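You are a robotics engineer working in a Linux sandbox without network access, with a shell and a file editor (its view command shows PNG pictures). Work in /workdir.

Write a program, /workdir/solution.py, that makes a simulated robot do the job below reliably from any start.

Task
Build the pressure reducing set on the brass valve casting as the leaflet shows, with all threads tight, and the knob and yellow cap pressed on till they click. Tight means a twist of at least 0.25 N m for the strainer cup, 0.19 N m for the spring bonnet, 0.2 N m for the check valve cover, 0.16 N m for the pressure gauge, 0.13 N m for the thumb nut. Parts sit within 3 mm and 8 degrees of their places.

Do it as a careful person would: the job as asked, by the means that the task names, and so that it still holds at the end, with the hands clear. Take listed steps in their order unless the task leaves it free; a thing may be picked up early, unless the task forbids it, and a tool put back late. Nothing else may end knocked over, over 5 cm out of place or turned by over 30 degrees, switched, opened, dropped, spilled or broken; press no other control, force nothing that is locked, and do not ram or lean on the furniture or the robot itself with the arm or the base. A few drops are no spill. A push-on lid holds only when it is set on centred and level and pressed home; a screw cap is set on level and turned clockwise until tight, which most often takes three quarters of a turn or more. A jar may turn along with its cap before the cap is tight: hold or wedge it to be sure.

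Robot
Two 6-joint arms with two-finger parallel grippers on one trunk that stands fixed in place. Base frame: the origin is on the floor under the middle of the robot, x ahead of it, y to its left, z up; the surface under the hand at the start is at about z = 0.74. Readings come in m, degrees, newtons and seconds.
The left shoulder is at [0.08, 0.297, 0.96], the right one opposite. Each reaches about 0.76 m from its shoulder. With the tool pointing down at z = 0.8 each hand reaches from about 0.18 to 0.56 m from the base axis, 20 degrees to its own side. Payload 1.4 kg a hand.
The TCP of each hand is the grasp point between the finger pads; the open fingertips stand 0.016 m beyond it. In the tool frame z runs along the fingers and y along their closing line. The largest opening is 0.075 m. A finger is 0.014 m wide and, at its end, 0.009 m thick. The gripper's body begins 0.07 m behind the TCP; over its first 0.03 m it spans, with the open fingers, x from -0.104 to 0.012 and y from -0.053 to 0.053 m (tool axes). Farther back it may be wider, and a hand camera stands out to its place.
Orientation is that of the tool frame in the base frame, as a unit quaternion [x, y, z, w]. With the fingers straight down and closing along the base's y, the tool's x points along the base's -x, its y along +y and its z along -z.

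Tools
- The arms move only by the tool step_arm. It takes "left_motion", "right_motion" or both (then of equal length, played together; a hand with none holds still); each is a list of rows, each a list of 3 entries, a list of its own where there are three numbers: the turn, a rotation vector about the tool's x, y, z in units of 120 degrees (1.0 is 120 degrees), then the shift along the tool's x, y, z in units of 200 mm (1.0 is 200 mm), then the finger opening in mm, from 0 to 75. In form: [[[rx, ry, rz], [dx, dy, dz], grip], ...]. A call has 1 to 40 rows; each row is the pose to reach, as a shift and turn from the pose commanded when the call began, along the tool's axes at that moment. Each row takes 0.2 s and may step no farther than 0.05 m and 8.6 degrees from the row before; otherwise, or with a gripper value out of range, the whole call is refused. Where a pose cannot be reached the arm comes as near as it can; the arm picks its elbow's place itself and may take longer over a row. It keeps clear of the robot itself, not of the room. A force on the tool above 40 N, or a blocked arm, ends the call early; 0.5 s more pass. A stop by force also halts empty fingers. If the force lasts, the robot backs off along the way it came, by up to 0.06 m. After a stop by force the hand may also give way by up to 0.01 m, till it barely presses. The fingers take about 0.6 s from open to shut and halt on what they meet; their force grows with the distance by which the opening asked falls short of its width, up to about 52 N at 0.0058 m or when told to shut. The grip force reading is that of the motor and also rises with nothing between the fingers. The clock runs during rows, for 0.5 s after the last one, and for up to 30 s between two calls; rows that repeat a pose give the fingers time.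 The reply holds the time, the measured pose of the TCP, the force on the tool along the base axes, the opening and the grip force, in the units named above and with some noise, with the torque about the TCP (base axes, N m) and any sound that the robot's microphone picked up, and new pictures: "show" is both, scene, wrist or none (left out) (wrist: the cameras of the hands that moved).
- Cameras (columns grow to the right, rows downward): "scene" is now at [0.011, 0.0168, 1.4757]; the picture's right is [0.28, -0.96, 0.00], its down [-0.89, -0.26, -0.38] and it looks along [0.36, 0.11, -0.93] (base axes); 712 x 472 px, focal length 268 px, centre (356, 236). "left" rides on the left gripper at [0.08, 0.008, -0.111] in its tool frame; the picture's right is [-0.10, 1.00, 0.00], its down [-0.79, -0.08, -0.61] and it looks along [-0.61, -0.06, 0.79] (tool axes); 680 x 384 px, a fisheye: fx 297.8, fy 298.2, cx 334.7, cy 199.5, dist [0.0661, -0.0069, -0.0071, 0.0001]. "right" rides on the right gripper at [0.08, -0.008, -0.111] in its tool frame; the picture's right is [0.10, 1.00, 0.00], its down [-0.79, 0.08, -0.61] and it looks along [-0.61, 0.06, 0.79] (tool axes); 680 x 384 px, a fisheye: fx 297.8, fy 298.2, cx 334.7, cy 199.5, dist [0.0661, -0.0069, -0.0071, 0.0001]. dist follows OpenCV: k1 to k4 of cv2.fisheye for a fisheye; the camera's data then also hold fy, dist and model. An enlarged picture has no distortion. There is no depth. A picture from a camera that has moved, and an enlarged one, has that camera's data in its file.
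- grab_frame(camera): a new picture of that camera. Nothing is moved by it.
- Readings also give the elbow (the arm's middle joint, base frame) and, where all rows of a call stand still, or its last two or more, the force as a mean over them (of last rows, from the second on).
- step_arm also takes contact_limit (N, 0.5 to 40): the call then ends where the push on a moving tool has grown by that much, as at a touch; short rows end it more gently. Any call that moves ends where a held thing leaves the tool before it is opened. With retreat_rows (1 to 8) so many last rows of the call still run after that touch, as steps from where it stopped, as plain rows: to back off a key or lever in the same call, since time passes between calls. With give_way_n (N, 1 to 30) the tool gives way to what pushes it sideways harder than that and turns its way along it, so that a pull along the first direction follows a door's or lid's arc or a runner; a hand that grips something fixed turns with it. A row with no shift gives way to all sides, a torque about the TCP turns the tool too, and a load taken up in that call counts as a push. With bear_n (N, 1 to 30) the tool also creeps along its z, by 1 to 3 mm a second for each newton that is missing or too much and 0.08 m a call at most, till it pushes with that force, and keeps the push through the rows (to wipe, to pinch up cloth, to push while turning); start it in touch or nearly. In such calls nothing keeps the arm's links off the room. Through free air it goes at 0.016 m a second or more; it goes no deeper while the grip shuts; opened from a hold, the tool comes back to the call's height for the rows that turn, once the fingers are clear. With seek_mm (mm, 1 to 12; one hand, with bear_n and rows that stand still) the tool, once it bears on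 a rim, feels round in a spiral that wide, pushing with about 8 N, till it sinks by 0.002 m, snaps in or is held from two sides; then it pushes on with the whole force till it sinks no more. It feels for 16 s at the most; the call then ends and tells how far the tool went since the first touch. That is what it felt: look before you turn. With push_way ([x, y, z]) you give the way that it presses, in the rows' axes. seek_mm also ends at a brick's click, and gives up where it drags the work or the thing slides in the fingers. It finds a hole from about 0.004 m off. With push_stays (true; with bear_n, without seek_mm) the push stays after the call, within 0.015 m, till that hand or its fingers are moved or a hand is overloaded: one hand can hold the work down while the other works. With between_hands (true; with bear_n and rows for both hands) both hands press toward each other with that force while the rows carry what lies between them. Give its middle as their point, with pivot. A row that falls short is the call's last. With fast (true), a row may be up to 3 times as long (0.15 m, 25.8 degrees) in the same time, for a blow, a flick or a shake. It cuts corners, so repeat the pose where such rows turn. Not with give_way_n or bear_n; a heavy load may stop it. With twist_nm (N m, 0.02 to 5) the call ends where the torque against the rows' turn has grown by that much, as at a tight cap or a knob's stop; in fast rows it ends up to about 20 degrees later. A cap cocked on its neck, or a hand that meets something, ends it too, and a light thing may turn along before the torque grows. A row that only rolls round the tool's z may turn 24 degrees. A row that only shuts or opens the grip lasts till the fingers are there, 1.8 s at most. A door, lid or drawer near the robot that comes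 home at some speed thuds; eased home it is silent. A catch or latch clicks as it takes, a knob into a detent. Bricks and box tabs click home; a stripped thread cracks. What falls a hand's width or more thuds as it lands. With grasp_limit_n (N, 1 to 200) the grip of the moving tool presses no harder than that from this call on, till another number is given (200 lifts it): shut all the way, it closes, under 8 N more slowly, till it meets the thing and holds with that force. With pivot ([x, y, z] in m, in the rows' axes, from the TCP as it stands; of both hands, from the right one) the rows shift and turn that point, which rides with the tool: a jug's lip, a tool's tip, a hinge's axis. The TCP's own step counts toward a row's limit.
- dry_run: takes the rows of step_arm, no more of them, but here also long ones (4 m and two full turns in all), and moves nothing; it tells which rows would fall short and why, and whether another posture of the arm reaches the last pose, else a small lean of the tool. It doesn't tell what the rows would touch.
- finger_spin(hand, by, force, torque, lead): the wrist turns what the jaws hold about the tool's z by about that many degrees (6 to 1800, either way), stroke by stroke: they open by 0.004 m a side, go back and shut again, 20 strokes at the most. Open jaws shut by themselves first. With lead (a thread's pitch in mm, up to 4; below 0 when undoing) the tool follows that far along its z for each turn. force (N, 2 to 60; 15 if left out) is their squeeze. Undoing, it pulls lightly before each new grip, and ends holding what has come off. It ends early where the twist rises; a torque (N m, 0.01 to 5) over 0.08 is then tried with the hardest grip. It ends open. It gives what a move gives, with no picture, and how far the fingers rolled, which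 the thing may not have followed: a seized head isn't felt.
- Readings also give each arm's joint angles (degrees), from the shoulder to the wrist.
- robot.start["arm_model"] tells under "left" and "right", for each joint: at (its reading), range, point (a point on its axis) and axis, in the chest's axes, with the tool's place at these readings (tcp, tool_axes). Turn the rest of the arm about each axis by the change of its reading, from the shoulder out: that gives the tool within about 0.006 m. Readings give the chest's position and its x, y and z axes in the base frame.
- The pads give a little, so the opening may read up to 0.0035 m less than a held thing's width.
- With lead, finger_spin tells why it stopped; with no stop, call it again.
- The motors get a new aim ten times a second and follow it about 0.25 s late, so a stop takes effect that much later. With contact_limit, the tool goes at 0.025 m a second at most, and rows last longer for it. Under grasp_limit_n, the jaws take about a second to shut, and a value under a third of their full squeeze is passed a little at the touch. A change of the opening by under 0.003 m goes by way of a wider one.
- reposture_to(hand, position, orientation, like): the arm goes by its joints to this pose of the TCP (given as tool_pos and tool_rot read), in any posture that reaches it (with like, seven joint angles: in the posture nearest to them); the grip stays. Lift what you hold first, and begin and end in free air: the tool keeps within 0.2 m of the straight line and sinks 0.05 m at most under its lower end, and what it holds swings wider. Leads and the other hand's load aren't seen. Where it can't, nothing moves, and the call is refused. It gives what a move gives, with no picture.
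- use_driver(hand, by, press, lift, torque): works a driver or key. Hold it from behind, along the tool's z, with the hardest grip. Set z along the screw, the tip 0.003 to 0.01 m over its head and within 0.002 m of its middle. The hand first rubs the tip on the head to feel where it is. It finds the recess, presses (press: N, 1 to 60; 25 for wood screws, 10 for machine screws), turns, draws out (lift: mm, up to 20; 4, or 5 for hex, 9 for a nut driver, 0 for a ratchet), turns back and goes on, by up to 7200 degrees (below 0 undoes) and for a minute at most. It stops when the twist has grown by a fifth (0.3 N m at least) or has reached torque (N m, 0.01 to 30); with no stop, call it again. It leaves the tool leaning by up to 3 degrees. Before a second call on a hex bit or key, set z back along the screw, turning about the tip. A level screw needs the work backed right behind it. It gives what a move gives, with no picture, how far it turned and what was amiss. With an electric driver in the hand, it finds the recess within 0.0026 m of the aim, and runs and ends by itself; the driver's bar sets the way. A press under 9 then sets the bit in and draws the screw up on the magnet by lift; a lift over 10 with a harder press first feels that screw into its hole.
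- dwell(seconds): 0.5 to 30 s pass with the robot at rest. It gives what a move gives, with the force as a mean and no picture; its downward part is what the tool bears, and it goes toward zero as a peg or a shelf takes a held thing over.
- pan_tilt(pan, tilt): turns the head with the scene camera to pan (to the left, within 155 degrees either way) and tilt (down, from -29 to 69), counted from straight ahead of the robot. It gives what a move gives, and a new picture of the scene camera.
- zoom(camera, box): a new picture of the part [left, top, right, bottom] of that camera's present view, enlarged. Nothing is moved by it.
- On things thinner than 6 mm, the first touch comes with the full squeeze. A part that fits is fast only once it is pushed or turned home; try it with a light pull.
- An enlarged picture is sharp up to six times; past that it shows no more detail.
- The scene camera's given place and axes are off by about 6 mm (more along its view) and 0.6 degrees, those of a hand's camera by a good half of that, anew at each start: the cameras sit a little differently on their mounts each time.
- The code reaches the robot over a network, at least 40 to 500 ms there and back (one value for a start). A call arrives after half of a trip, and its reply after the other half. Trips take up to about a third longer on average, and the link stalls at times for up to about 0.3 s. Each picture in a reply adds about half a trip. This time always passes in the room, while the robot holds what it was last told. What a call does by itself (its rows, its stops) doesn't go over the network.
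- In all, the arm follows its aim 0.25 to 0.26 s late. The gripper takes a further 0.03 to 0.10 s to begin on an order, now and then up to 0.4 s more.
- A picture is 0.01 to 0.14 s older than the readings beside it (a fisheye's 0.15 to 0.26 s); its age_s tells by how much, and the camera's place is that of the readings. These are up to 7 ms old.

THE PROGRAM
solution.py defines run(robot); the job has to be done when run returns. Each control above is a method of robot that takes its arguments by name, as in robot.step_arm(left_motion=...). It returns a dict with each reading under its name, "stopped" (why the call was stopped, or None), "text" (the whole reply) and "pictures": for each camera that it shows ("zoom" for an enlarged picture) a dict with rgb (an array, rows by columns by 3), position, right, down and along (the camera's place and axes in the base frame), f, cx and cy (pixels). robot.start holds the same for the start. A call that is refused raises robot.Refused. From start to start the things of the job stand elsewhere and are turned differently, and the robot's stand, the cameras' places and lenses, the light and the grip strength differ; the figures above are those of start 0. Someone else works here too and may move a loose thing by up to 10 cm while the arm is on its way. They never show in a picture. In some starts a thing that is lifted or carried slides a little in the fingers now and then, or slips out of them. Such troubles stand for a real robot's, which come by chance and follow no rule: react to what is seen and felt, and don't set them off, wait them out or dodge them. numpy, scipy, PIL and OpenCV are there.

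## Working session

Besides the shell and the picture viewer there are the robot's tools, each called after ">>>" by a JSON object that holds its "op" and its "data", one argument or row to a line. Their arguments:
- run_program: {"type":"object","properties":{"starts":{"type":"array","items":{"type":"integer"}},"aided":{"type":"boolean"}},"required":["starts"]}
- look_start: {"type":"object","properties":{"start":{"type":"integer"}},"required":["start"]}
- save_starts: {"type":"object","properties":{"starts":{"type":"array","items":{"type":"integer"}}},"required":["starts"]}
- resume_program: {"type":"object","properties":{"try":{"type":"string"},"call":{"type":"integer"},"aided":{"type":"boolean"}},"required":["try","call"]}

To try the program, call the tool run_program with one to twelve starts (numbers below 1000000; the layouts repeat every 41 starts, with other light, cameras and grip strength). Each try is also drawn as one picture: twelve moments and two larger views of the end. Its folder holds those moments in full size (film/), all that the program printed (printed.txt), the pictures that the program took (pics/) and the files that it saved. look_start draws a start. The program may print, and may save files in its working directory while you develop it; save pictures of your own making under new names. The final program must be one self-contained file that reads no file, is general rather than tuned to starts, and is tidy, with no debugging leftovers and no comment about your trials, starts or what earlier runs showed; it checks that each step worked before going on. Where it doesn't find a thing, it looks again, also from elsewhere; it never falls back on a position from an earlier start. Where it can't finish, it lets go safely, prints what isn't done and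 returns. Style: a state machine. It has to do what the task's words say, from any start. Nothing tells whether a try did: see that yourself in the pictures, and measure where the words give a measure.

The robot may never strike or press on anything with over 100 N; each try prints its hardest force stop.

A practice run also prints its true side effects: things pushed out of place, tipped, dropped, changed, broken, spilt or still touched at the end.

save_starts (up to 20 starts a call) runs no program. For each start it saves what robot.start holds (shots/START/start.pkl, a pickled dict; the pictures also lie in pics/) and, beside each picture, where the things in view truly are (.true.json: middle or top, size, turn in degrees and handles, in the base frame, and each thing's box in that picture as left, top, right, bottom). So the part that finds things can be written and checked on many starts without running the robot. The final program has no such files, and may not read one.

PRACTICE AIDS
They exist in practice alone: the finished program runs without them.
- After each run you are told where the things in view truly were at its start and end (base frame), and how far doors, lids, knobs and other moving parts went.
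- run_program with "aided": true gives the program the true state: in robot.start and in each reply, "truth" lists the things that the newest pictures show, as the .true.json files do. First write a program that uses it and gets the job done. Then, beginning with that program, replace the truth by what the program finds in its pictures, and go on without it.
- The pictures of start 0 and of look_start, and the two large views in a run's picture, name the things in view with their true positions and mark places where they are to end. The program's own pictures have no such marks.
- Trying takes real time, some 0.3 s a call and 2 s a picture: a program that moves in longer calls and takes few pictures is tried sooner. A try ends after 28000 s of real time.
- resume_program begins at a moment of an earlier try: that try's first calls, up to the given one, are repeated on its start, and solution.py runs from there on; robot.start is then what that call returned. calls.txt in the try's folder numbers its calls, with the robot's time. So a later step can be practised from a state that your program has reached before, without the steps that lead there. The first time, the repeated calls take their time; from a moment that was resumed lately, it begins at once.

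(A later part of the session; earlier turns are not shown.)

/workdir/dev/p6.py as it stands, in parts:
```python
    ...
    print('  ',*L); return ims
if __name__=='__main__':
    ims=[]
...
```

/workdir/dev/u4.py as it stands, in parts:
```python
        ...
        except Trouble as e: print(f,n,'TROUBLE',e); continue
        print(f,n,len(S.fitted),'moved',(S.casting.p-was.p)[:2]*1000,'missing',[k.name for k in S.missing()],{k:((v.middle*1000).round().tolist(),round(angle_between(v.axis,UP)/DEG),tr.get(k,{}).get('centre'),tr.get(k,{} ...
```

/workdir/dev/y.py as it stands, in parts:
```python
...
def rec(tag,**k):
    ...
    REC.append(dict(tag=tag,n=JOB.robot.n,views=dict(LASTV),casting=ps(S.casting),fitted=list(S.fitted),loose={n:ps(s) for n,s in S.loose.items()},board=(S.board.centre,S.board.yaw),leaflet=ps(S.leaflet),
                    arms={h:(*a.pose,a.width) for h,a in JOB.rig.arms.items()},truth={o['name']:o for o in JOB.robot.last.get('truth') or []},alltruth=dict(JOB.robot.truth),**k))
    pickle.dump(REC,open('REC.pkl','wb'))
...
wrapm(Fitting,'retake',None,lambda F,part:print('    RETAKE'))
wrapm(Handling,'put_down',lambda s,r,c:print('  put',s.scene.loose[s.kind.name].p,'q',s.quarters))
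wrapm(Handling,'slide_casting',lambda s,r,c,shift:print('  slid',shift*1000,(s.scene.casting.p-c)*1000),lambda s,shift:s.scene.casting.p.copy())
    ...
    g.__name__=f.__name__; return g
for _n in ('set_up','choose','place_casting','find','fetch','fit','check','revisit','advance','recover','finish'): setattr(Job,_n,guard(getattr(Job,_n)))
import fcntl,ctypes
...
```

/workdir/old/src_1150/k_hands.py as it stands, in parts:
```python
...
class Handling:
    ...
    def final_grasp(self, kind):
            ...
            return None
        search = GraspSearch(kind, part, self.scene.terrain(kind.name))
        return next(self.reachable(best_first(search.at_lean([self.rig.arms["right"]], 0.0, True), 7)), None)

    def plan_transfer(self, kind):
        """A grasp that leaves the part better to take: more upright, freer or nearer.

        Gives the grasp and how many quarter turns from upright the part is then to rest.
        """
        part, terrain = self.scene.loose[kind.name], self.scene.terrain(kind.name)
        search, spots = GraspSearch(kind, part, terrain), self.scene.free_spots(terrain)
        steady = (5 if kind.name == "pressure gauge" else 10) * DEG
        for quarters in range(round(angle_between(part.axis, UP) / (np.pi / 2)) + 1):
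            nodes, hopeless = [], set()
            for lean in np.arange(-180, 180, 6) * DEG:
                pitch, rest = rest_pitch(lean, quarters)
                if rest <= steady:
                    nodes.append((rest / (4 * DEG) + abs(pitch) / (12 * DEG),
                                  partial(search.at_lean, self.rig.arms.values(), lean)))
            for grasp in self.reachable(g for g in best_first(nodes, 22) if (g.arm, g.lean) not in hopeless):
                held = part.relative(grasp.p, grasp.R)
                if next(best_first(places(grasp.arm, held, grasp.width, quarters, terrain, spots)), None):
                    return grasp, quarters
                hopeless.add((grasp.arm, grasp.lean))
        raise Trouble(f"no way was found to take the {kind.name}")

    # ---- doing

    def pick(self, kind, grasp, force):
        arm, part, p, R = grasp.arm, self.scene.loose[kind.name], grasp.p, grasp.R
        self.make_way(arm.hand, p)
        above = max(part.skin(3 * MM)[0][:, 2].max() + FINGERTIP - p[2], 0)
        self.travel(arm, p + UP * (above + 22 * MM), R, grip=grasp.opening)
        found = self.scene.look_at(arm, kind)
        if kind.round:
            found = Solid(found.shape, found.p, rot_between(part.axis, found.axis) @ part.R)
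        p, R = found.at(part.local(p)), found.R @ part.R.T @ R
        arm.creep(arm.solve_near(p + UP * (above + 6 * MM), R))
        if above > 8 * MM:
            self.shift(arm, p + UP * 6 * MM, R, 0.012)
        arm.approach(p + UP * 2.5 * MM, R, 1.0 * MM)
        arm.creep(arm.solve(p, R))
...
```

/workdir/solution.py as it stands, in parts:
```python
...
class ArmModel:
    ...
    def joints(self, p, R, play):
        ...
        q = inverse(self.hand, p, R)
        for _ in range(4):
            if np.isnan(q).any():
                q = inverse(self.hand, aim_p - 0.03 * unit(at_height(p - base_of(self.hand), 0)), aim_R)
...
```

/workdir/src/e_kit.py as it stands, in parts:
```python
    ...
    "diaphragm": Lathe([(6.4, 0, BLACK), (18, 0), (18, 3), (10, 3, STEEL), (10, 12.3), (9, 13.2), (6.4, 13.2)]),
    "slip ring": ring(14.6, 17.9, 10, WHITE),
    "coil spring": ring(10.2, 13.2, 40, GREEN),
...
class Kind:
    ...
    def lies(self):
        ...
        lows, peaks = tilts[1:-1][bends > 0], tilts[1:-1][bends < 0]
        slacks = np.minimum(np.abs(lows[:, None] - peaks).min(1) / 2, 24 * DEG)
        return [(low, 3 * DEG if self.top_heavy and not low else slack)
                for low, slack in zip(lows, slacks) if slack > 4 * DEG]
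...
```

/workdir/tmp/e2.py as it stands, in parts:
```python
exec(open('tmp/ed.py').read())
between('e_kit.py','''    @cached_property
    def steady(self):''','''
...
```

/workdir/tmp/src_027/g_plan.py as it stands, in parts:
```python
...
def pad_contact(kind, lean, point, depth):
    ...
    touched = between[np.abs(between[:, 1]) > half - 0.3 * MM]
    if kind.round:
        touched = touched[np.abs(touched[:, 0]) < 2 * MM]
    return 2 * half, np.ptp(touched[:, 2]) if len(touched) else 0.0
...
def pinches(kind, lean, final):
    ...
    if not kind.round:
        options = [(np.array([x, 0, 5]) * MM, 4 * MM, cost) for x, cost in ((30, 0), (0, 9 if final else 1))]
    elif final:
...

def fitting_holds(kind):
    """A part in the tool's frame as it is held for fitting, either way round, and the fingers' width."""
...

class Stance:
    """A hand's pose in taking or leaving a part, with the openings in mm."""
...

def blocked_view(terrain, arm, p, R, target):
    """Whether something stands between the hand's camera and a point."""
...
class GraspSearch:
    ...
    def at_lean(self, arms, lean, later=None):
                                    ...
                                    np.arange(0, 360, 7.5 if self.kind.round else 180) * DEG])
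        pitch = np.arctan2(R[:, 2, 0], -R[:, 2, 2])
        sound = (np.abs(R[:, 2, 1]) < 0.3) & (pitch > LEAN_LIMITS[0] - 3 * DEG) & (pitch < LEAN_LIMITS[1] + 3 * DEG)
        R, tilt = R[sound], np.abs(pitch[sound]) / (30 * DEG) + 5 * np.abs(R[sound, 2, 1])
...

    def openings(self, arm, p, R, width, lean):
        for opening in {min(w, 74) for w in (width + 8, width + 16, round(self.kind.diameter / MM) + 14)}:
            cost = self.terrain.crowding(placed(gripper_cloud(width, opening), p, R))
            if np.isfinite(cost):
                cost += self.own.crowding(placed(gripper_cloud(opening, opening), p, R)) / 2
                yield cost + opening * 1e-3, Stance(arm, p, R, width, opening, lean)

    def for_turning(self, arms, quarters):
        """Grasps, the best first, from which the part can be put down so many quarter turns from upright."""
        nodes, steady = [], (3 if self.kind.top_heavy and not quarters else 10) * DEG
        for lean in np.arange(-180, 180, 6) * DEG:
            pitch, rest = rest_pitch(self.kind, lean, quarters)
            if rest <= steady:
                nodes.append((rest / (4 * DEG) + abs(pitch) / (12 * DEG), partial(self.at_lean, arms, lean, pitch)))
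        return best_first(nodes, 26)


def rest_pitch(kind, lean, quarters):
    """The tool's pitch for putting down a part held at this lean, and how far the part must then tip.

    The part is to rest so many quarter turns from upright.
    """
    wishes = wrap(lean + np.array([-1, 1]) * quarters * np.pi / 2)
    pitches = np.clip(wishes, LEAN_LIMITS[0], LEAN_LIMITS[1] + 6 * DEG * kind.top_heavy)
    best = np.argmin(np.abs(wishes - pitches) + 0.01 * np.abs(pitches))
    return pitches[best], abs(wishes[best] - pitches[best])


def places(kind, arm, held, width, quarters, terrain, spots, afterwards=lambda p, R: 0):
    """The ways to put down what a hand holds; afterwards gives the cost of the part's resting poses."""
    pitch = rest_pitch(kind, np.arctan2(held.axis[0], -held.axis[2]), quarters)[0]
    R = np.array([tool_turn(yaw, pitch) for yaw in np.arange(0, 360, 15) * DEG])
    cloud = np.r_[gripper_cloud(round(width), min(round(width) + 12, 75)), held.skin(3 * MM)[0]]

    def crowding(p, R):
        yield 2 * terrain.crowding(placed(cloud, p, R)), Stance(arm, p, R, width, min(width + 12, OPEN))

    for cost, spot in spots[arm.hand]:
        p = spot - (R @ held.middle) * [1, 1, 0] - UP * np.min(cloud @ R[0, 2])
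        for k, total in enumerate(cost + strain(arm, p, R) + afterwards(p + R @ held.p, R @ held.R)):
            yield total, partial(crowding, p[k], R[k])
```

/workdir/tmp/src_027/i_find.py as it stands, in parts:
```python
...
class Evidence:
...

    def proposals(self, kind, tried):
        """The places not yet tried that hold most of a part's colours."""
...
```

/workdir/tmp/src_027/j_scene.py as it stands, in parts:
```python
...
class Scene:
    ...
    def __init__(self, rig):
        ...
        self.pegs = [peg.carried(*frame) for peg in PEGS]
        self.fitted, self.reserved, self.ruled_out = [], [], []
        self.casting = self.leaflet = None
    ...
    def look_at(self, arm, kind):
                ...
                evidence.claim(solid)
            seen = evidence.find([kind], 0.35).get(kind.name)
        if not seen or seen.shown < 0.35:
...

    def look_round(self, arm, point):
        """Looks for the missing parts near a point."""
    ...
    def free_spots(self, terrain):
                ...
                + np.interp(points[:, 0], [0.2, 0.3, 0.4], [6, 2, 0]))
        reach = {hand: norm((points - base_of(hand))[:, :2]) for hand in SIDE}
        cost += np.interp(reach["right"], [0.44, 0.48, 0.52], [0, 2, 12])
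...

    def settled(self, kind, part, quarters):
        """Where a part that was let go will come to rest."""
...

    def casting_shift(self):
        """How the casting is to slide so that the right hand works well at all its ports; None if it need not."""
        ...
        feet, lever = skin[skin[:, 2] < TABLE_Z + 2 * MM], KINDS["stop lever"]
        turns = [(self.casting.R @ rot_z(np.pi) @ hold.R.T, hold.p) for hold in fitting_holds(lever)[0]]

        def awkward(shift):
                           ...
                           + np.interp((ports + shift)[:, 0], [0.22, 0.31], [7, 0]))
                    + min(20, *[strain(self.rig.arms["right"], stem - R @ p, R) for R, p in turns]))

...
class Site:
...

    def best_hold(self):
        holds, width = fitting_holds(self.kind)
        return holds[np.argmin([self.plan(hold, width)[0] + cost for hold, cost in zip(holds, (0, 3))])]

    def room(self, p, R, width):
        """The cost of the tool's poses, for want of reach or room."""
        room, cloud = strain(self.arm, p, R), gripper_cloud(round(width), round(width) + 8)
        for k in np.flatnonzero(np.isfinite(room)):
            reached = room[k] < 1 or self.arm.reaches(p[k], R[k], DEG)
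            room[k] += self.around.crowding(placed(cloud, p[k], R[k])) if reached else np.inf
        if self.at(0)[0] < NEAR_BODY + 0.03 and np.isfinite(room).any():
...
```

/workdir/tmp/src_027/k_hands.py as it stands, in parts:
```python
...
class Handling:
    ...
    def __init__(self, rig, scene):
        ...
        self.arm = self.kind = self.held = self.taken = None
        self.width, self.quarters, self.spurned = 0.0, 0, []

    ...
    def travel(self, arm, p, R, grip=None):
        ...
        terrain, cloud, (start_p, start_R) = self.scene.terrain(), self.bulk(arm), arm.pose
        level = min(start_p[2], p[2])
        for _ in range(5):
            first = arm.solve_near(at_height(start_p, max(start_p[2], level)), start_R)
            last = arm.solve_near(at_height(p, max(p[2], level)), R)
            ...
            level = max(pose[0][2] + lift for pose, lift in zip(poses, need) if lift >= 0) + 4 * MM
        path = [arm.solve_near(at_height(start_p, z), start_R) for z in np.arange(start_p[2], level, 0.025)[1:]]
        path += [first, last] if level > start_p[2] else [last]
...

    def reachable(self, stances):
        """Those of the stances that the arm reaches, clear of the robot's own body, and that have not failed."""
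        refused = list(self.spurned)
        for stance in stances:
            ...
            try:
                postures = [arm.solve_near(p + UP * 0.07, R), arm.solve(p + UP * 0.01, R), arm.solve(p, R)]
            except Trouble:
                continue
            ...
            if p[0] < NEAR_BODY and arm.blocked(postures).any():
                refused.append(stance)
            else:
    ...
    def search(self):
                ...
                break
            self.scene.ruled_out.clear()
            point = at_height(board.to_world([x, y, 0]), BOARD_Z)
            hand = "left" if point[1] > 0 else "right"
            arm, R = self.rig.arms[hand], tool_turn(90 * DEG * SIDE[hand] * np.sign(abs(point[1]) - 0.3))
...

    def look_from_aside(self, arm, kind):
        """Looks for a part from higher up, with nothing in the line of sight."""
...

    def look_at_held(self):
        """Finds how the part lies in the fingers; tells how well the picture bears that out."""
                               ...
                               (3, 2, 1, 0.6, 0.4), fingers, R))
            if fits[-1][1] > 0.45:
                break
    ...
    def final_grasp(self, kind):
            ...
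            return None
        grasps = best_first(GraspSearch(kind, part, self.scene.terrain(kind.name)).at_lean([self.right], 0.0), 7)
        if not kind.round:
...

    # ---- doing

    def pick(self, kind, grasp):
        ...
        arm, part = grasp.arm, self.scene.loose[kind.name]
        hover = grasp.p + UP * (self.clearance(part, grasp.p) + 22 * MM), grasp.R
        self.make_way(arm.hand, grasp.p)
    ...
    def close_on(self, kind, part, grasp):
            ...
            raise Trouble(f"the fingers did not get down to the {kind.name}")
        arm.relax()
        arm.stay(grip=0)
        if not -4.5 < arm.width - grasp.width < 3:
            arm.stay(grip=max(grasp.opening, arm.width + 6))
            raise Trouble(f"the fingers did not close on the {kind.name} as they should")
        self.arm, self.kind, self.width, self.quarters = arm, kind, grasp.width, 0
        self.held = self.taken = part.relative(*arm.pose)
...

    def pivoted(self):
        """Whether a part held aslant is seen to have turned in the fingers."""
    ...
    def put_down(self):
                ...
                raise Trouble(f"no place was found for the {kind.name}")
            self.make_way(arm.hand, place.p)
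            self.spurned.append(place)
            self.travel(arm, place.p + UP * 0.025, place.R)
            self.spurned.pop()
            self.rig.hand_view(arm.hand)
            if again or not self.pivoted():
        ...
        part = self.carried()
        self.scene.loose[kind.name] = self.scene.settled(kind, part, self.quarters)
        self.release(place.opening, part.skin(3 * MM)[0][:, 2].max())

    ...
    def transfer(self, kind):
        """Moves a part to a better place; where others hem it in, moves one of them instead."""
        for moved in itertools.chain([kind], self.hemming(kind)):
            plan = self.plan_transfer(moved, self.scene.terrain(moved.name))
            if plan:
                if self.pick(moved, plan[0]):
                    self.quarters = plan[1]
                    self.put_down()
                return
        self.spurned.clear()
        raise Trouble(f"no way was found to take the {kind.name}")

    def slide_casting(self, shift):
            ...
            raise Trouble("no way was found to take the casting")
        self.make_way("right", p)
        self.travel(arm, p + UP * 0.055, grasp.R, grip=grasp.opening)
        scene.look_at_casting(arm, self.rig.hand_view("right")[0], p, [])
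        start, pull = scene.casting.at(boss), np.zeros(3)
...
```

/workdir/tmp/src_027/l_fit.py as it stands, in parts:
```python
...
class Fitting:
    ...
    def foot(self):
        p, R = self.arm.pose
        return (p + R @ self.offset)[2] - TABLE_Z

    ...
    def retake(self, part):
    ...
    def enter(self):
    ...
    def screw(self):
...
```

```bash
cd /workdir && cat > tmp/e3.py <<'EOF'
exec(open('tmp/ed.py').read())
sub('e_kit.py','''        slacks = np.minimum(np.abs(lows[:, None] - peaks).min(1) / 2, 24 * DEG)
''','''        slacks = np.abs(lows[:, None] - peaks).min(1) / 2
''')
# ---- plan
sub('g_plan.py','''        options = [(np.array([x, 0, 5]) * MM, 4 * MM, cost) for x, cost in ((30, 0), (0, 9 if final else 1))]''',
'''        depth = (4 - 5 * abs(np.sin(lean)) * final) * MM
        options = [(np.array([x, 0, 5]) * MM, depth, cost) for x, cost in ((30, 0), (0, 9 if final else 1))]''')
between('g_plan.py','def fitting_holds','class Stance','''def lean_of(held):
    """The tool's lean against the axis of a part that is given in the tool's frame."""
    return np.arctan2(held.axis[0], -held.axis[2])


def fitting_holds(kind):
    """The ways to hold a part for fitting: their costs, and the part in the tool's frame."""
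    holds = []
    for yaw, lean in [(0, 0.0)] if kind.round else itertools.product((0, np.pi), np.radians([0, 20, -20])):
        R, (_, point, depth, _) = tool_turn(yaw, lean), pinches(kind, lean, True)[0]
        holds.append((yaw + 15 * abs(lean), Solid(kind.shape).relative(point - R[:, 2] * (FINGERTIP - depth), R)))
    return holds


def fitting_width(kind):
    return round(pinches(kind, 0.0, True)[0][3] / MM)


''')
sub('g_plan.py','''def blocked_view(terrain''','''def pitch_of(R):
    return np.arctan2(R[..., 2, 0], -R[..., 2, 2])


def blocked_view(terrain''')
sub('g_plan.py','pitch = np.arctan2(R[:, 2, 0], -R[:, 2, 2])\n        sound','pitch = pitch_of(R)\n        sound')
between('g_plan.py','    def openings(self','def places(','''    def openings(self, arm, p, R, width, lean):
        for opening in {min(w, 74) for w in (width + 8, width + 16, max(width + 8, round(self.kind.diameter / MM) + 14))}:
            cost = self.terrain.crowding(placed(gripper_cloud(width, opening), p, R))
            if np.isfinite(cost):
                cost += self.own.crowding(placed(gripper_cloud(opening, opening), p, R)) / 2
                yield cost + opening * 1e-3, Stance(arm, p, R, width, opening, lean)

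    def for_fitting(self, arm, hold):
        """Grasps, the best first, that give this hold of the part."""
        grasps = best_first(self.at_lean([arm], round(lean_of(hold), 3)), 7)
        return (grasp for grasp in grasps if self.kind.round or (grasp.R @ hold.R)[:, 0] @ self.part.R[:, 0] > 0)

    def for_turning(self, arms, lie):
        """Grasps, the best first, from which the part can be put down in this one of its lies."""
        nodes, (tilt, slack) = [], self.kind.lies[lie]
        for lean in np.arange(-180, 180, 6) * DEG:
            pitch, rest = rest_pitch(self.kind, lean, tilt)
            if rest <= slack + 0.1 * DEG:
                nodes.append((rest / (4 * DEG) + abs(pitch) / (12 * DEG), partial(self.at_lean, arms, lean, pitch)))
        if self.kind.round and max(abs(np.cos(tilt)), abs(self.part.axis[2])) < 0.3 and self.kind.height < 66 * MM:
            nodes.append((12, partial(self.by_ends, arms)))
        return best_first(nodes, 30)

    def by_ends(self, arms):
        """Grasps of a round part on its side, with a finger at each end."""
        part, width = self.part, round(self.kind.height / MM)
        for side, pitch, aside in itertools.product((-1, 1), np.radians([0, 15, -15, 30, -30]), (0, 3 * MM)):
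            R = tool_turn(azimuth(part.axis) + side * np.pi / 2, pitch)
            R = rot_between(R[:, 1], -side * part.axis) @ R
            p = part.middle - R[:, 2] * (FINGERTIP - 0.2 * self.kind.diameter) - R[:, 0] * aside
            for arm in arms:
                yield (abs(pitch) / (15 * DEG) + aside / (2 * MM) + strain(arm, p, R),
                       partial(self.openings, arm, p, R, width, np.pi / 2))


def rest_pitch(kind, lean, tilt):
    """The tool's pitch for putting down, to rest at this tilt, a part held at this lean; and how far it then tips."""
    wishes = wrap(lean + np.array([-1, 1]) * tilt)
    pitches = np.clip(wishes, LEAN_LIMITS[0], LEAN_LIMITS[1] + 6 * DEG * kind.top_heavy)
    best = np.argmin(np.abs(wishes - pitches) + 0.01 * np.abs(pitches))
    return pitches[best], abs(wishes[best] - pitches[best])


''')
sub('g_plan.py','def places(kind, arm, held, width, quarters, terrain,','def places(kind, arm, held, width, lie, terrain,')
sub('g_plan.py','''    pitch = rest_pitch(kind, np.arctan2(held.axis[0], -held.axis[2]), quarters)[0]
''','''    pitch = 0 if abs(held.axis[1]) > 0.7 else rest_pitch(kind, lean_of(held), kind.lies[lie][0])[0]
''')
# ---- scene
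sub('j_scene.py','self.fitted, self.reserved, self.ruled_out = [], [], []','self.fitted, self.reserved, self.ruled_out, self.used = [], [], [], []')
between('j_scene.py','''            seen = evidence.find([kind], 0.35).get(kind.name)''','    def look_round','''            seen = evidence.find([kind], 0.35).get(kind.name, seen if seen.quality > 0.12 else None)
        if not seen or seen.shown < 0.35:
            return None
        level, fits = kind.round and abs(seen.solid.axis[2]) > 0.999, []
        for end, trust in evidence.either_end(kind, seen):
            solid, share = refine(end.solid, [view], [0.003, 0.003, 0.0002], 0 if level else [0.02, 0.02, 0.05],
                                  (2, 1.5, 1, 0.6), fingers_at(*arm.pose, arm.width) + before)
            fits.append((trust * end.score * share, solid))
        self.loose[kind.name] = max(fits, key=lambda fit: fit[0])[1]
        return self.loose[kind.name]

''')
sub('i_find.py','''    def proposals(self''','''    def either_end(self, kind, seen):
        """A sighting, and the part turned end for end if that fits nearly as well; each with its trust."""
        yield seen, 1.0
        if kind.round and not kind.either_way and seen.score > 0:
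            other = self.climb(kind.shape, seen.solid.R @ rot([np.pi, 0, 0]), self.view.project(seen.solid.middle))
            if other.score > 0.85 * seen.score:
                yield other, 1.05 if other.solid.axis[2] > 0.99 else 0.93

    def proposals(self''')
sub('j_scene.py','''        reach = {hand: norm(''','''        cost += sum(4.0 * (norm(points - point) < 0.035) for point in self.used)
        reach = {hand: norm(''')
between('j_scene.py','    def settled(','    def casting_shift','''    def settled(self, kind, part, lie):
        """Where a part that is let go comes to rest, in this one of its lies."""
        tilt = kind.lies[lie][0]
        R = rot_between(part.axis, np.cos(tilt) * UP + np.sin(tilt) * heading(azimuth(part.axis))) @ part.R
        rested = Solid(kind.shape, part.middle - R @ part.local(part.middle), R)
        rested.p[2] += self.floor[cells_of(rested.middle)] - rested.skin(1.5 * MM)[0][:, 2].min()
        return rested

    def in_the_way(self, shift, margin=0.012):
        """The loose parts on the mat that the casting would come near if it slid this far."""
        skins = {name: part.skin(4 * MM)[0] for name, part in self.loose.items()
                 if norm(part.middle - self.casting.middle) < 0.3}
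        return [name for name, skin in skins.items() if skin[:, 2].min() < BOARD_Z - 4 * MM
                and self.casting.distance(skin - np.outer([0.5, 1.1], shift)[:, None]).min() < margin]

''')
sub('j_scene.py','''        turns = [(self.casting.R @ rot_z(np.pi) @ hold.R.T, hold.p) for hold in fitting_holds(lever)[0]]
''','''        turns = [(cost / 3, self.casting.R @ rot_z(np.pi) @ hold.R.T, hold.p) for cost, hold in fitting_holds(lever)]
''')
sub('j_scene.py','min(20, *[strain(self.rig.arms["right"], stem - R @ p, R) for R, p in turns]))','min(20, *[cost + strain(self.rig.arms["right"], stem - R @ p, R) for cost, R, p in turns]))')
between('j_scene.py','    def best_hold(','    def room(','''    def best_hold(self):
        best, least = None, np.inf
        for cost, hold in sorted(fitting_holds(self.kind), key=lambda option: option[0]):
            if self.kind.round:
                return hold
            cost += min(self.plan(hold, fitting_width(self.kind))[0], 99) if cost < least else 0
            best, least = (hold, cost) if cost < least else (best, least)
        return best

''')
# ---- hands
sub('k_hands.py','self.width, self.quarters, self.spurned = 0.0, 0, []','self.width, self.lie, self.spurned = 0.0, 0, []')
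between('k_hands.py','        level = min(start_p[2], p[2])\n','        path = [arm.solve_near(at_height(start_p, z)','''        raised = min(start_p[2], p[2])
        for _ in range(8):
            level = raised
            first = arm.solve_near(at_height(start_p, max(start_p[2], level)), start_R)
            last = arm.solve_near(at_height(p, max(p[2], level)), R)
            crossing = np.linspace(first, last, int(np.abs(last - first).max() / (6 * DEG)) + 2)
            points, turns = map(np.array, zip(*[arm.model.pose(q, arm.play) for q in crossing]))
            need = terrain.overlap(placed(cloud, points, turns), 16 * MM)
            if need.max() < 0:
                break
            raised = np.max((np.maximum(points[:, 2], level) + need)[need >= 0]) + 4 * MM
''')
between('k_hands.py','        refused = list(self.spurned)','            try:\n                postures','''        shunned = [(stance, 0.03, 14 * DEG) for stance in self.spurned]
        for stance in stances:
            arm, p, R = stance.arm, stance.p, stance.R
            if any(other.arm is arm and norm(p - other.p) < shift and norm(rotvec(R @ other.R.T)) < turn
                   for other, shift, turn in shunned):
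                continue
''')
sub('k_hands.py','                refused.append(stance)','                shunned.append((stance, 0.012, 5 * DEG))')
between('k_hands.py','    def look_from_aside(','    def look_at_held','''    def look_from_aside(self, kind, liked):
        """Looks for a part from farther off, with nothing in the line of sight; rather with the liked arm."""
        target, terrain = self.scene.loose[kind.name].middle + UP * 5 * MM, self.scene.terrain(kind.name)
        options = []

        def crowding(arm, p, R):
            yield terrain.crowding(placed(gripper_cloud(0, 75), p - UP * 0.02, R)), Stance(arm, p, R, 0, OPEN)

        for arm, pitch, distance in itertools.product(self.rig.arms.values(), (0, 20, -20, -35), (0.12, 0.17)):
            R = np.array([tool_turn(yaw * DEG, pitch * DEG) for yaw in range(0, 360, 15)])
            p = target - R[:, :, 2] * distance
            costs = strain(arm, p, R) + abs(pitch) / 20 + 20 * distance + 3 * (arm is not liked)
            costs[blocked_view(terrain, arm, p, R, target)] = np.inf
            options += [(cost, partial(crowding, arm, *pose)) for cost, *pose in zip(costs, p, R)]
        stance = next(self.reachable(best_first(options)), None)
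        if not stance:
            raise Trouble(f"no clear view of the {kind.name} was found")
        self.go_to(stance, 0, grip=OPEN)
        found = self.scene.look_at(stance.arm, kind)
        if not found:
            self.scene.ruled_out.append(self.scene.loose.pop(kind.name))
            raise Trouble(f"the {kind.name} is not where it was seen")
        return found

''')
sub('k_hands.py','''    def reachable(self, stances):''','''    def go_to(self, stance, above, grip=None):
        """Travels to above a stance; it stays spurned if that fails."""
        self.make_way(stance.arm.hand, stance.p)
        self.spurned.append(stance)
        self.travel(stance.arm, stance.p + UP * above, stance.R, grip)
        self.spurned.pop()

    def reachable(self, stances):''')
sub('k_hands.py','if fits[-1][1] > 0.45:','if fits[-1][1] > max(0.45, 0.8 * self.kind.plain):')
between('k_hands.py','        grasps = best_first(GraspSearch(kind, part, self.scene.terrain(kind.name))','    # ---- doing','''        search = GraspSearch(kind, part, self.scene.terrain(kind.name))
        return next(self.reachable(search.for_fitting(self.right, Site(self.scene, kind).best_hold())), None)

    def plan_transfer(self, kind, terrain):
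        """A grasp that leaves the part better to take: more upright, freer or nearer.

        Gives the grasp and the lie in which the part is then to rest, or None.
        """
        part = self.scene.loose[kind.name]
        search, spots = GraspSearch(kind, part, terrain), self.scene.free_spots(terrain)
        for lie in range(np.argmin([abs(tilt - angle_between(part.axis, UP)) for tilt, _ in kind.lies]) + 1):
            grasps, hopeless = search.for_turning(self.rig.arms.values(), lie), set()
            for grasp in self.reachable(g for g in grasps if (g.arm, g.lean) not in hopeless):
                held = part.relative(grasp.p, grasp.R)
                if next(best_first(places(kind, grasp.arm, held, grasp.width, lie, terrain, spots)), None):
                    return grasp, lie
                hopeless.add((grasp.arm, grasp.lean))
        return None

    def best_place(self):
        """Where to put down the part in the hand, so that it is good to take from there."""
        kind, terrain, hold = self.kind, self.scene.terrain(), Site(self.scene, self.kind).best_hold()

        def afterwards(p, R):
            return 0 if kind.round else np.minimum(strain(self.right, p - R @ hold.R.T @ hold.p, R @ hold.R.T), 10)

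        def next_cost(place):
            part = self.scene.settled(kind, self.held.carried(place.p, place.R), self.lie)
            search, arms = GraspSearch(kind, part, terrain), self.rig.arms.values()
            ways = [search.for_turning(arms, lie) for lie in range(self.lie)] or [search.for_fitting(self.right, hold)]
            return min([30] + [grasp.cost for way in ways for grasp in itertools.islice(way, 1)])

        options = best_first(places(kind, self.arm, self.held, self.width, self.lie, terrain,
                                    self.scene.free_spots(terrain), afterwards))
        rated = []
        for place in itertools.islice(options, 60):
            if len(rated) > 8 and place.cost + (8 if self.lie else 1) > min(rated, key=lambda pair: pair[0])[0]:
                break
            rated.append((place.cost + next_cost(place), place))
        return next(self.reachable(itertools.chain(best_first(rated, 99), options)), None)

''')
between('k_hands.py','        hover = grasp.p + UP *','        if kind.round:\n            found = Solid','''        above = self.clearance(part, grasp.p) + 22 * MM
        self.go_to(grasp, above, grasp.opening)
        found = self.scene.look_at(arm, kind)
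        if not found:
            found = self.look_from_aside(kind, arm)
            self.go_to(grasp, above, grasp.opening)
            self.rig.hand_view(arm.hand)
''')
between('k_hands.py','        self.arm, self.kind, self.width, self.quarters = arm','    def pivoted','''        self.arm, self.kind, self.width, self.lie = arm, kind, grasp.width, 0
        held = part.relative(*arm.pose)
        held.p[1] -= held.at(part.local(p))[1]
        if abs(held.axis[1]) < 0.7:
            held = held.turned(held.middle, rot_between(held.axis, unit(held.axis * [1, 0, 1])))
        self.held = self.taken = held

''')
sub('k_hands.py','''            self.make_way(arm.hand, place.p)
            self.spurned.append(place)
            self.travel(arm, place.p + UP * 0.025, place.R)
            self.spurned.pop()
''','''            self.go_to(place, 0.025)
''')
sub('k_hands.py','''        self.scene.loose[kind.name] = self.scene.settled(kind, part, self.quarters)
''','''        self.scene.loose[kind.name] = self.scene.settled(kind, part, self.lie)
        self.scene.used.append(self.scene.loose[kind.name].middle)
''')
sub('k_hands.py','self.quarters = plan[1]','self.lie = plan[1]')
sub('k_hands.py','''        self.spurned.clear()
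        raise Trouble(f"no way''','''        self.spurned.clear()
        self.look_from_aside(kind, self.right)
        raise Trouble(f"no way''')
sub('k_hands.py','''        self.make_way("right", p)
        self.travel(arm, p + UP * 0.055, grasp.R, grip=grasp.opening)
''','''        self.go_to(grasp, 0.055, grasp.opening)
''')
# ---- fit
sub('l_fit.py','return (p + R @ self.offset)[2] - TABLE_Z','return (p + R @ self.offset - self.site.at(0))[2]')
sub('l_fit.py','        for _ in range(5):\n            self.hands.travel','        for _ in range(4):\n            self.hands.travel')
sub('l_fit.py','fitting_holds(self.kind)[1]','fitting_width(self.kind)',2)
sub('l_fit.py','self.arm.stay(3, bear_n=8, seek_mm=8)','self.arm.stay(3, bear_n=8, seek_mm=8, push_way=(-UP @ self.R).tolist())')
sub('l_fit.py','''            made, stopped = self.stroke(end, z, **pace)
            self.screwed += made
            if stopped and left - made < 200 * DEG and self.tighten(z):
                return True
            jams = jams + 1 if made < 10 * DEG else 0
''','''            before, (made, stopped) = self.screwed, self.stroke(end, z, **pace)
            self.screwed += made
            if stopped and left - made < 200 * DEG and self.tighten(z):
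                return True
            jams = jams + 1 if self.screwed - before < 10 * DEG else 0
''')
sub('l_fit.py','''        arm.stay(6, bear_n=90 * torque)
''','''        arm.stay(6, bear_n=90 * torque)
        first = self.turned()
''')
sub('l_fit.py','''        arm.relax()
        return np.mean(readings[-3:])''','''        arm.relax()
        self.screwed += first - self.turned()
        return np.mean(readings[-3:])''')
between('l_fit.py','        fits = [refine(site.part(z), [view]','    def inspect_again','''        needed = kind.plain - self.fast * (0.25 if kind.fix else leeway)
        level = [site.part(z) for z in np.arange(kind.seat, kind.mouth + 2 * MM, 3 * MM)]
        cocked = [part.turned(part.middle, rot(heading(way * DEG) * 12 * DEG))
                  for part in level[1:] for way in range(0, 360, 60) if kind.height < kind.diameter and not kind.fix]
        for guesses, shift, turn in ((level, 0.4, 0.03), (cocked, 1, 0.08)):
            fits = [refine(guess, [view], np.array([shift, shift, 2]) * MM, [turn, turn, 0.05], (1.5, 1, 0.6), others)
                    for guess in guesses]
            part, share = max(fits, key=lambda fit: fit[1] + 0.03 * (fit is fits[0]), default=(None, 0))
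            if share > needed:
                return part
        return None

''')
sub('l_fit.py','p, R = self.pose(part.p[2] - TABLE_Z)','p, R = self.pose((part.p - self.site.at(0))[2])')
sub('l_fit.py','part.p[2] - TABLE_Z < self.kind.seat + 4 * MM','part.p[2] < self.site.at(self.kind.seat + 4 * MM)[2]')
# ---- job
sub('m_job.py','self.setbacks, self.handlings, self.slid = 0, 0, False','self.setbacks, self.handlings, self.slid, self.cleared = 0, 0, False, {self.todo[0].name}')
sub('m_job.py','''            return self.revisit
        return self.fetch''','''            return self.revisit
        if self.endangered():
            return self.clear_away
        return self.fetch''')
sub('m_job.py','''    def find(self):''','''    def endangered(self):
        """The parts for later that the casting could pen in, as it turns a little under the work."""
        return [name for name in self.scene.in_the_way(np.zeros(3), 0.025)
                if name not in self.cleared and name != self.todo[0].name]

    def clear_away(self):
        name = self.endangered()[0]
        self.cleared.append(name)
        if not self.hands.transfer(KINDS[name]) and self.handlings < 3:
            self.count_handling()
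            self.cleared.pop()
        return self.choose

    def find(self):''')
sub('m_job.py','{self.todo[0].name}\n\n    def run','[]\n\n    def run')
sub('m_job.py','''        self.scene.ruled_out.clear()
        self.fitting, self.setbacks''','''        self.scene.ruled_out.clear()
        self.scene.used.clear()
        self.fitting, self.setbacks''')
between('k_hands.py','''        """Moves a part to a better place;''','        self.spurned.clear()','''        """Moves a part to a better place, or else one that hems it in; gives False if a new plan is needed."""
        for moved in itertools.chain([kind], self.hemming(kind)):
            plan = self.plan_transfer(moved, self.scene.terrain(moved.name))
            if plan:
                if not self.pick(moved, plan[0]):
                    return False
                self.lie = plan[1]
                self.put_down()
                return moved is kind
''')
sub('dev/y.py',"'q',s.quarters","'q',s.lie")
sub('dev/y.py',"alltruth=dict(JOB.robot.truth),**k","alltruth=dict(JOB.robot.truth),models={h:a.model.x for h,a in JOB.rig.arms.items()},**k")
EOF
python3 tmp/e3.py && python3 build.py && grep -n "quarters\|fitting_holds" solution.py; python3 dev/lint.py solution.py
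```

```text
1390:def fitting_holds(kind):
2155:        turns = [(cost / 3, self.casting.R @ rot_z(np.pi) @ hold.R.T, hold.p) for cost, hold in fitting_holds(lever)]
2203:        for cost, hold in sorted(fitting_holds(self.kind), key=lambda option: option[0]):
undefined set()
unused [] []
unread attrs {'force'}
long [669, 1459, 1855, 1908, 1910, 2103, 2183, 2310, 2576]
```

```bash
cd /workdir && cat > tmp/e4.py <<'EOF'
exec(open('tmp/ed.py').read())
between('j_scene.py','    def best_hold(','    def room(','''    def best_hold(self):
        holds, width = fitting_holds(self.kind), fitting_width(self.kind)
        return min(holds, key=lambda option: self.kind.round or option[0] + self.plan(option[1], width)[0])[1]

''')
sub('g_plan.py','''        holds.append((yaw + 15 * abs(lean), Solid(kind.shape).relative(point - R[:, 2] * (FINGERTIP - depth), R)))
''','''        hold = Solid(kind.shape).relative(point - R[:, 2] * (FINGERTIP - depth), R)
        holds.append((3 * bool(yaw) + 5 * bool(lean), hold))
''')
sub('i_find.py','yield other, 1.05 if other.solid.axis[2] > 0.99 else 0.93','yield other, 1 + 0.06 * other.solid.axis[2]')
between('k_hands.py','''        """Moves a part to a better place, or else''','        self.spurned.clear()','''        """Moves a part to a better place; where others hem it in, moves one of them instead."""
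        for moved in itertools.chain([kind], self.hemming(kind)):
            plan = self.plan_transfer(moved, self.scene.terrain(moved.name))
            if plan:
                if self.pick(moved, plan[0]):
                    self.lie = plan[1]
                    self.put_down()
                return
''')
sub('m_job.py','if name not in self.cleared and name != self.todo[0].name]','if self.cleared.count(name) < 2 and name != self.todo[0].name]')
sub('m_job.py','''        if not self.hands.transfer(KINDS[name]) and self.handlings < 3:
            self.count_handling()
            self.cleared.pop()
''','''        self.hands.transfer(KINDS[name])
''')
sub('dev/y.py',"'place_casting','find'","'place_casting','clear_away','find'")
EOF
python3 tmp/e4.py && python3 build.py && cat > dev/w1.py <<'EOF'
exec(open('/workdir/dev/off.py').read())
import time
for s in (2,3,4,5,6,7,8,9,11,12,13,16):
    f=f'027_start{s}'; K=kept(f); out=[]; seen=set()
    for r in K['recs']:
        if r['tag'] not in('survey','check'): continue
        S=object.__new__(Scene); S.casting=Solid(CASTING,*r['casting']); S.loose={k:Solid(SHAPES[k],*v) for k,v in r['loose'].items()}
        for n in S.in_the_way(np.zeros(3),0.025):
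            if n not in seen: seen.add(n); out.append(f"{n}@{r['n']} {S.casting.distance(S.loose[n].skin(4*MM)[0]).min()*1000:.0f}")
    print(s,out)
EOF
python3 dev/w1.py; (python3 dev/u1.py 027_start7 027_start9 027_start6 > tmp/u1a.txt 2>&1 &) ; python3 dev/u1.py 027_start2 027_start3 027_start8 027_start13 027_start11| cut -c1-110; sleep 5; cat tmp/u1a.txt | cut -c1-110
```

```text
2 []
3 ['thumb nut@94 22']
4 ['spring bonnet@19 22']
5 []
6 []
7 ['test point cap@19 24']
8 []
9 []
11 []
12 []
13 []
16 ['pressure gauge@19 6']
027_start2
   n513 spring plate q0.00 c0.00 o0.00 s0.00 old True new False d None
   n1138 stop lever q0.57 c0.41 o0.44 s0.66 old True new True d 0.0
027_start3
   n877 stop lever q0.68 c0.66 o0.44 s0.64 old True new True d 0.0
   n1168 test point cap q0.00 c0.00 o0.00 s0.00 old True new False d None
027_start8
   n720 setting knob q0.49 c0.54 o0.34 s0.23 old True new False d None
   n965 check valve cover q0.00 c-1.50 o-0.33 s1.00 old True new False d None
   n1177 test point cap q0.89 c1.36 o0.52 s1.00 old True new True d 0.9
   n1204 test point cap q0.99 c0.90 o0.58 s1.00 old True new True d 1.4
   n1829 stop lever q0.15 c-0.30 o0.25 s0.28 old True new False d None
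027_start13
   n1514 stop lever q0.61 c0.62 o0.40 s0.63 old True new True d 0.0
027_start11
   n381 diaphragm q0.00 c-1.46 o-0.30 s0.89 old True new True d 0.0
   n942 check valve q0.32 c-0.25 o0.49 s1.00 old True new True d 0.0
   n1001 check valve cover q0.09 c-0.06 o0.11 s0.73 old True new False d None
   n1308 stop lever q0.60 c0.62 o0.39 s0.62 old True new True d 0.0
   n1370 thumb nut q0.00 c0.00 o0.00 s0.00 old True new False d None
027_start7
   n1694 stop lever q0.54 c0.37 o0.42 s0.59 old True new True d 0.0
027_start9
   n915 check valve cover q0.19 c0.78 o0.11 s1.00 old True new True d 1.3
   n921 check valve cover q0.18 c0.74 o0.11 s1.00 old True new True d 1.8
   n969 check valve cover q0.14 c0.81 o0.08 s1.00 old True new True d 1.3
   n975 check valve cover q0.18 c0.72 o0.11 s1.00 old True new True d 0.9
   n1543 stop lever q0.58 c0.50 o0.42 s0.63 old True new True d 0.0
027_start6
   n1284 stop lever q0.61 c0.53 o0.43 s0.61 old True new True d 0.0
```

```bash
cd /workdir && cat > dev/w2.py <<'EOF'
"""Monte-Carlo of the fetch loop: w2.py seed count [rolled]"""
exec(open('/workdir/dev/off.py').read())
import time
FOLD=[f'027_start{s}' for s in (2,3,4,5,6,7,9,11,12,13)]
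def hit(S,part,z0):
    sk=part.skin(3*MM)[0]
    if z0<BOARD_Z-MM and (S.board.outside(sk[sk[:,2]<BOARD_Z])<0).any(): return True
    if BODY.distance(sk).min()<0: return True
    return any(o.distance(sk).min()<0 for o in S.solids()+[S.leaflet] if o and norm(o.middle-part.middle)<o.size+part.size)
def case(seed,rolled):
    rng=np.random.default_rng(seed); f=FOLD[rng.integers(len(FOLD))]
    kinds=[k for k in KINDS.values() if not rolled or (k.round and len(k.lies)>2 and k.name not in('slip ring','spring plate'))]
    k=kinds[rng.integers(len(kinds))]; idx=list(KINDS).index(k.name)
    R=kept(f)['recs']; r=[r for r in R if r['tag'] in('survey','check') and len(r['fitted'])<=idx][-1]
    H=hands_at(f,r['n'],('survey','check')); S=H.scene; S.fitted=list(KINDS)[:idx]
    home=S.loose.get(k.name); S.loose={n:p for n,p in S.loose.items() if n not in S.fitted and n!=k.name}
    lie=(min(range(len(k.lies)),key=lambda i:abs(k.lies[i][0]-np.pi/2)) if rolled else rng.integers(len(k.lies)))
    if k.either_way and k.lies[lie][0]>3: lie=0
    a=home.middle if home else S.board.centre; b=S.casting.at([k.port,0,0])
    while True:
        t=rng.random(); p=at_height(np.r_[a[:2],0]*(1-t)+b*t+heading(rng.random()*7)*rng.random()*0.1,0.8)
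        if not(0.17<p[0]<0.6) or not S.board.in_work_area(p): continue
        Rr=rot_z(rng.random()*7)@rot([k.lies[lie][0],0,0]); part=Solid(k.shape,p-Rr@ball_of(k.shape)[0],Rr); part=S.settled(k,part,lie); z0=S.floor[cells_of(part.middle)]
        if z0>BOARD_Z+MM or (z0>TABLE_Z+MM and S.board.outside(part.middle)>-0.015) or hit(S,part,z0): continue
        if not rolled: break
        if z0>TABLE_Z+MM: continue
        way=rng.choice([-1,1]); ok=False
        for i in range(110):
            d=unit(cross(part.axis,UP))*way
            for turn in (0,3,-3,6,-6):
                q=part.turned(part.middle,rot_z(turn*DEG)); q=Solid(q.shape,q.p+d*MM*(1 if turn==0 else 0.4),q.R)
                if not hit(S,q,z0): part=q; break
            else: ok=True; break
        if ok: break
    S.loose[k.name]=part; return H,k,lie,f,rng
def loop(H,k,rng,log):
    S=H.scene
    for n in range(8):
        if H.final_grasp(k): return n
        for moved in itertools.chain([k],H.hemming(k)):
            plan=H.plan_transfer(moved,S.terrain(moved.name))
            if plan: break
        else: log.append('NOWAY'); return None
        g,H.lie=plan; part=S.loose.pop(moved.name); H.arm,H.kind,H.width=g.arm,moved,g.width; H.held=part.relative(g.p,g.R)
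        pl=H.best_place()
        if not pl: log.append('NOPLACE'); return None
        log.append(f"{'' if moved is k else moved.name+':'}{g.arm.hand[0]} c{g.cost:.0f} L{g.lean/DEG:.0f}{'E' if abs(H.held.axis[1])>.7 else ''}>{H.lie} c{pl.cost:.0f}")
        q=S.settled(moved,H.held.carried(pl.p,pl.R),H.lie); S.used.append(q.middle)
        if H.lie: q=q.turned(q.middle,rot_z(rng.normal()*8*DEG))
        q.p[:2]+=rng.normal(size=2)*(3 if H.lie else 1)*MM; S.loose[moved.name]=q; H.held=None
    log.append('LOOP')
if __name__=='__main__':
  for seed in range(int(sys.argv[1]),int(sys.argv[1])+int(sys.argv[2])):
    H,k,lie,f,rng=case(seed,len(sys.argv)>3); log=[]; p=H.scene.loose[k.name].middle; t=time.time()
    n=loop(H,k,rng,log); print(seed,'FAIL' if n is None else f'n{n}',f[9:],k.name,f'lie {k.lies[lie][0]/DEG:.0f}',(p[:2]*1000).round(),*log,f'{time.time()-t:.0f}s',sep=' | ',flush=True)
EOF
(timeout 540 python3 dev/w2.py 0 400 > tmp/w2a.txt 2>&1 &); timeout 540 python3 dev/w2.py 1000 400 rolled > tmp/w2b.txt 2>&1; for f in a b; do cut -d'|' -f2 tmp/w2$f.txt | sort | uniq -c | tr '\n' ' '; echo; grep -E "FAIL|n[4-9] |Error" tmp/w2$f.txt | cut -c1-170 | head -40; done
```

```text
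      6  FAIL       14  n0       17  n1       20  n2        1  n3  
12 | FAIL | 9 | diaphragm | lie 180 | [424. 146.] | l c2 L-180>1 c33 | l c2 L-180>1 c35 | l c2 L-180>1 c35 | l c2 L-180>1 c35 | r c2 L-180>1 c32 | r c2 L-180>1 c32 | r c2
19 | FAIL | 7 | spring plate | lie 130 | [465. -63.] | l c5 L-126>1 c34 | r c2 L132>1 c30 | r c2 L132>1 c30 | r c3 L132>1 c31 | r c2 L132>1 c31 | r c3 L132>1 c31 | r c2 L
29 | FAIL | 13 | cup seal | lie 0 | [ 395. -249.] | NOWAY | 4s
30 | FAIL | 3 | diaphragm | lie 180 | [270. 193.] | l c2 L-180>1 c36 | r c2 L-180>1 c30 | r c2 L-180>1 c30 | r c2 L-180>1 c30 | r c2 L-180>1 c30 | r c2 L-180>1 c31 | r c2
31 | FAIL | 7 | stop lever | lie 90 | [ 415. -147.] | NOWAY | 0s
33 | FAIL | 12 | spring plate | lie 130 | [ 316. -136.] | NOWAY | 5s
     14  FAIL        9  n1       29  n2        4  n3  
1002 | FAIL | 9 | spring bonnet | lie 99 | [ 456. -247.] | NOWAY | 17s
1006 | FAIL | 7 | coil spring | lie 90 | [ 476. -156.] | NOWAY | 9s
1014 | FAIL | 7 | spring bonnet | lie 99 | [ 642. -165.] | NOWAY | 4s
1019 | FAIL | 5 | reducer cartridge | lie 90 | [475.   1.] | NOWAY | 6s
1020 | FAIL | 12 | check valve | lie 90 | [ 334. -221.] | NOWAY | 6s
1021 | FAIL | 3 | spring bonnet | lie 99 | [492. -68.] | NOWAY | 4s
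1028 | FAIL | 7 | test point cap | lie 90 | [566.   7.] | NOWAY | 4s
1030 | FAIL | 5 | reducer cartridge | lie 90 | [512. 100.] | NOWAY | 4s
1031 | FAIL | 12 | check valve cover | lie 105 | [ 318. -123.] | NOWAY | 7s
1034 | FAIL | 9 | thumb nut | lie 90 | [ 394. -211.] | NOWAY | 5s
1037 | FAIL | 5 | coil spring | lie 90 | [599.  97.] | NOWAY | 3s
1041 | FAIL | 12 | pressure gauge | lie 90 | [ 365. -351.] | NOWAY | 6s
1051 | FAIL | 2 | test point cap | lie 90 | [ 323. -237.] | NOWAY | 6s
1053 | FAIL | 4 | pressure gauge | lie 90 | [439. -96.] | NOWAY | 10s
```

```bash
cd /workdir && grep -h -o "^!! [a-z_]* the [a-z ]* slipped" runs/02[3-7]_start*/OUT.txt | sort | uniq -c; for f in runs/02[3-7]_start*/OUT.txt; do c=$(grep -c "slipped out" $f); echo -n "$(echo $f | cut -d/ -f2):$c "; done; echo; for f in $(grep -l "slipped out" runs/02[3-7]_start*/OUT.txt); do echo $f | cut -d/ -f2; grep -A3 "slipped out" $f | grep -E "^!!|SURVEY" | cut -c1-150; done 2>/dev/null | head -70
```

```text
      1 !! fit the coil spring slipped
      2 !! fit the pressure gauge slipped
      1 !! recover the pressure gauge slipped
023_start1:0 023_start124:0 023_start165:0 023_start42:0 023_start83:0 024_start1:0 024_start124:0 024_start42:0 024_start83:0 025_start1:0 025_start12:0 025_start19:0 025_start5:0 026_start0:2 026_start1:2 026_start11:0 026_start13:0 026_start15:0 026_start16:0 026_start19:2 026_start2:0 026_start3:0 026_start8:0 027_start11:0 027_start12:0 027_start13:0 027_start16:2 027_start2:0 027_start3:0 027_start4:0 027_start5:0 027_start6:0 027_start7:0 027_start8:0 027_start9:0 
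026_start0
!! recover the pressure gauge slipped out of the fingers t 1784 n 1184 {'name': 'pressure gauge', 'centre': [0.559, 0.293, 0.761], 'size': [0.04, 0.04
!! find the casting was not found t 1801 n 1202 {'name': 'pressure gauge', 'centre': [0.559, 0.293, 0.761], 'size': [0.04, 0.04, 0.042], 'yaw': 4.0, '
!! find the casting was not found t 1821 n 1219 {'name': 'pressure gauge', 'centre': [0.559, 0.293, 0.761], 'size': [0.04, 0.04, 0.042], 'yaw': 4.0, '
026_start1
!! fit the coil spring slipped out of the fingers t 696 n 547 {'name': 'coil spring', 'centre': [0.202, -0.008, 0.414], 'size': [0.026, 0.026, 0.04], 
SURVEY t 710 missing ['coil spring'] casting [ 474.56 -194.67] 86 sh 0.46 tilted {} mem 332
026_start19
!! fit the pressure gauge slipped out of the fingers t 1328 n 999 {'name': 'pressure gauge', 'centre': [0.491, -0.14, 0.761], 'size': [0.04, 0.04, 0.0
!! find the casting was not found t 1344 n 1019 {'name': 'pressure gauge', 'centre': [0.349, -0.14, 0.761], 'size': [0.04, 0.04, 0.042], 'yaw': 137.0,
!! find the casting was not found t 1359 n 1036 {'name': 'pressure gauge', 'centre': [0.349, -0.14, 0.761], 'size': [0.04, 0.04, 0.042], 'yaw': 137.0,
027_start16
!! fit the pressure gauge slipped out of the fingers t 1394 n 1060 None
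SURVEY t 1409 missing [] casting [ 358.77 -286.55] -74 sh 0.51 tilted {'pressure gauge': 180} mem 376
```

```bash
cd /workdir && rm -f tmp/m.png && cat > dev/w3.py <<'EOF'
__name__='x'
exec(open('/workdir/dev/w2.py').read())
ims=[]
for a in sys.argv[1:]:
    seed=int(a); H,k,lie,f,rng=case(seed,seed>=1000); p=H.scene.loose[k.name]
    im=plan_pic(H,solids=[p]); i,j=cells_of(p.middle); i,j=MAP_SHAPE[0]-1-i,MAP_SHAPE[1]-1-j
    im=np.pad(im,((120,120),(120,120),(0,0)))[i:i+240,j:j+240]; ims.append(label(np.ascontiguousarray(im),f'{seed} {k.name}'))
while len(ims)%6: ims.append(ims[0]*0)
cv2.imwrite('tmp/m.png',np.vstack([np.hstack(ims[i:i+6]) for i in range(0,len(ims),6)])[...,::-1])
EOF
python3 dev/w3.py 29 31 33 1002 1006 1014 1019 1020 1021 1028 1030 1031 1034 1037 1041 1051 1053
```

```text
(no output)
```

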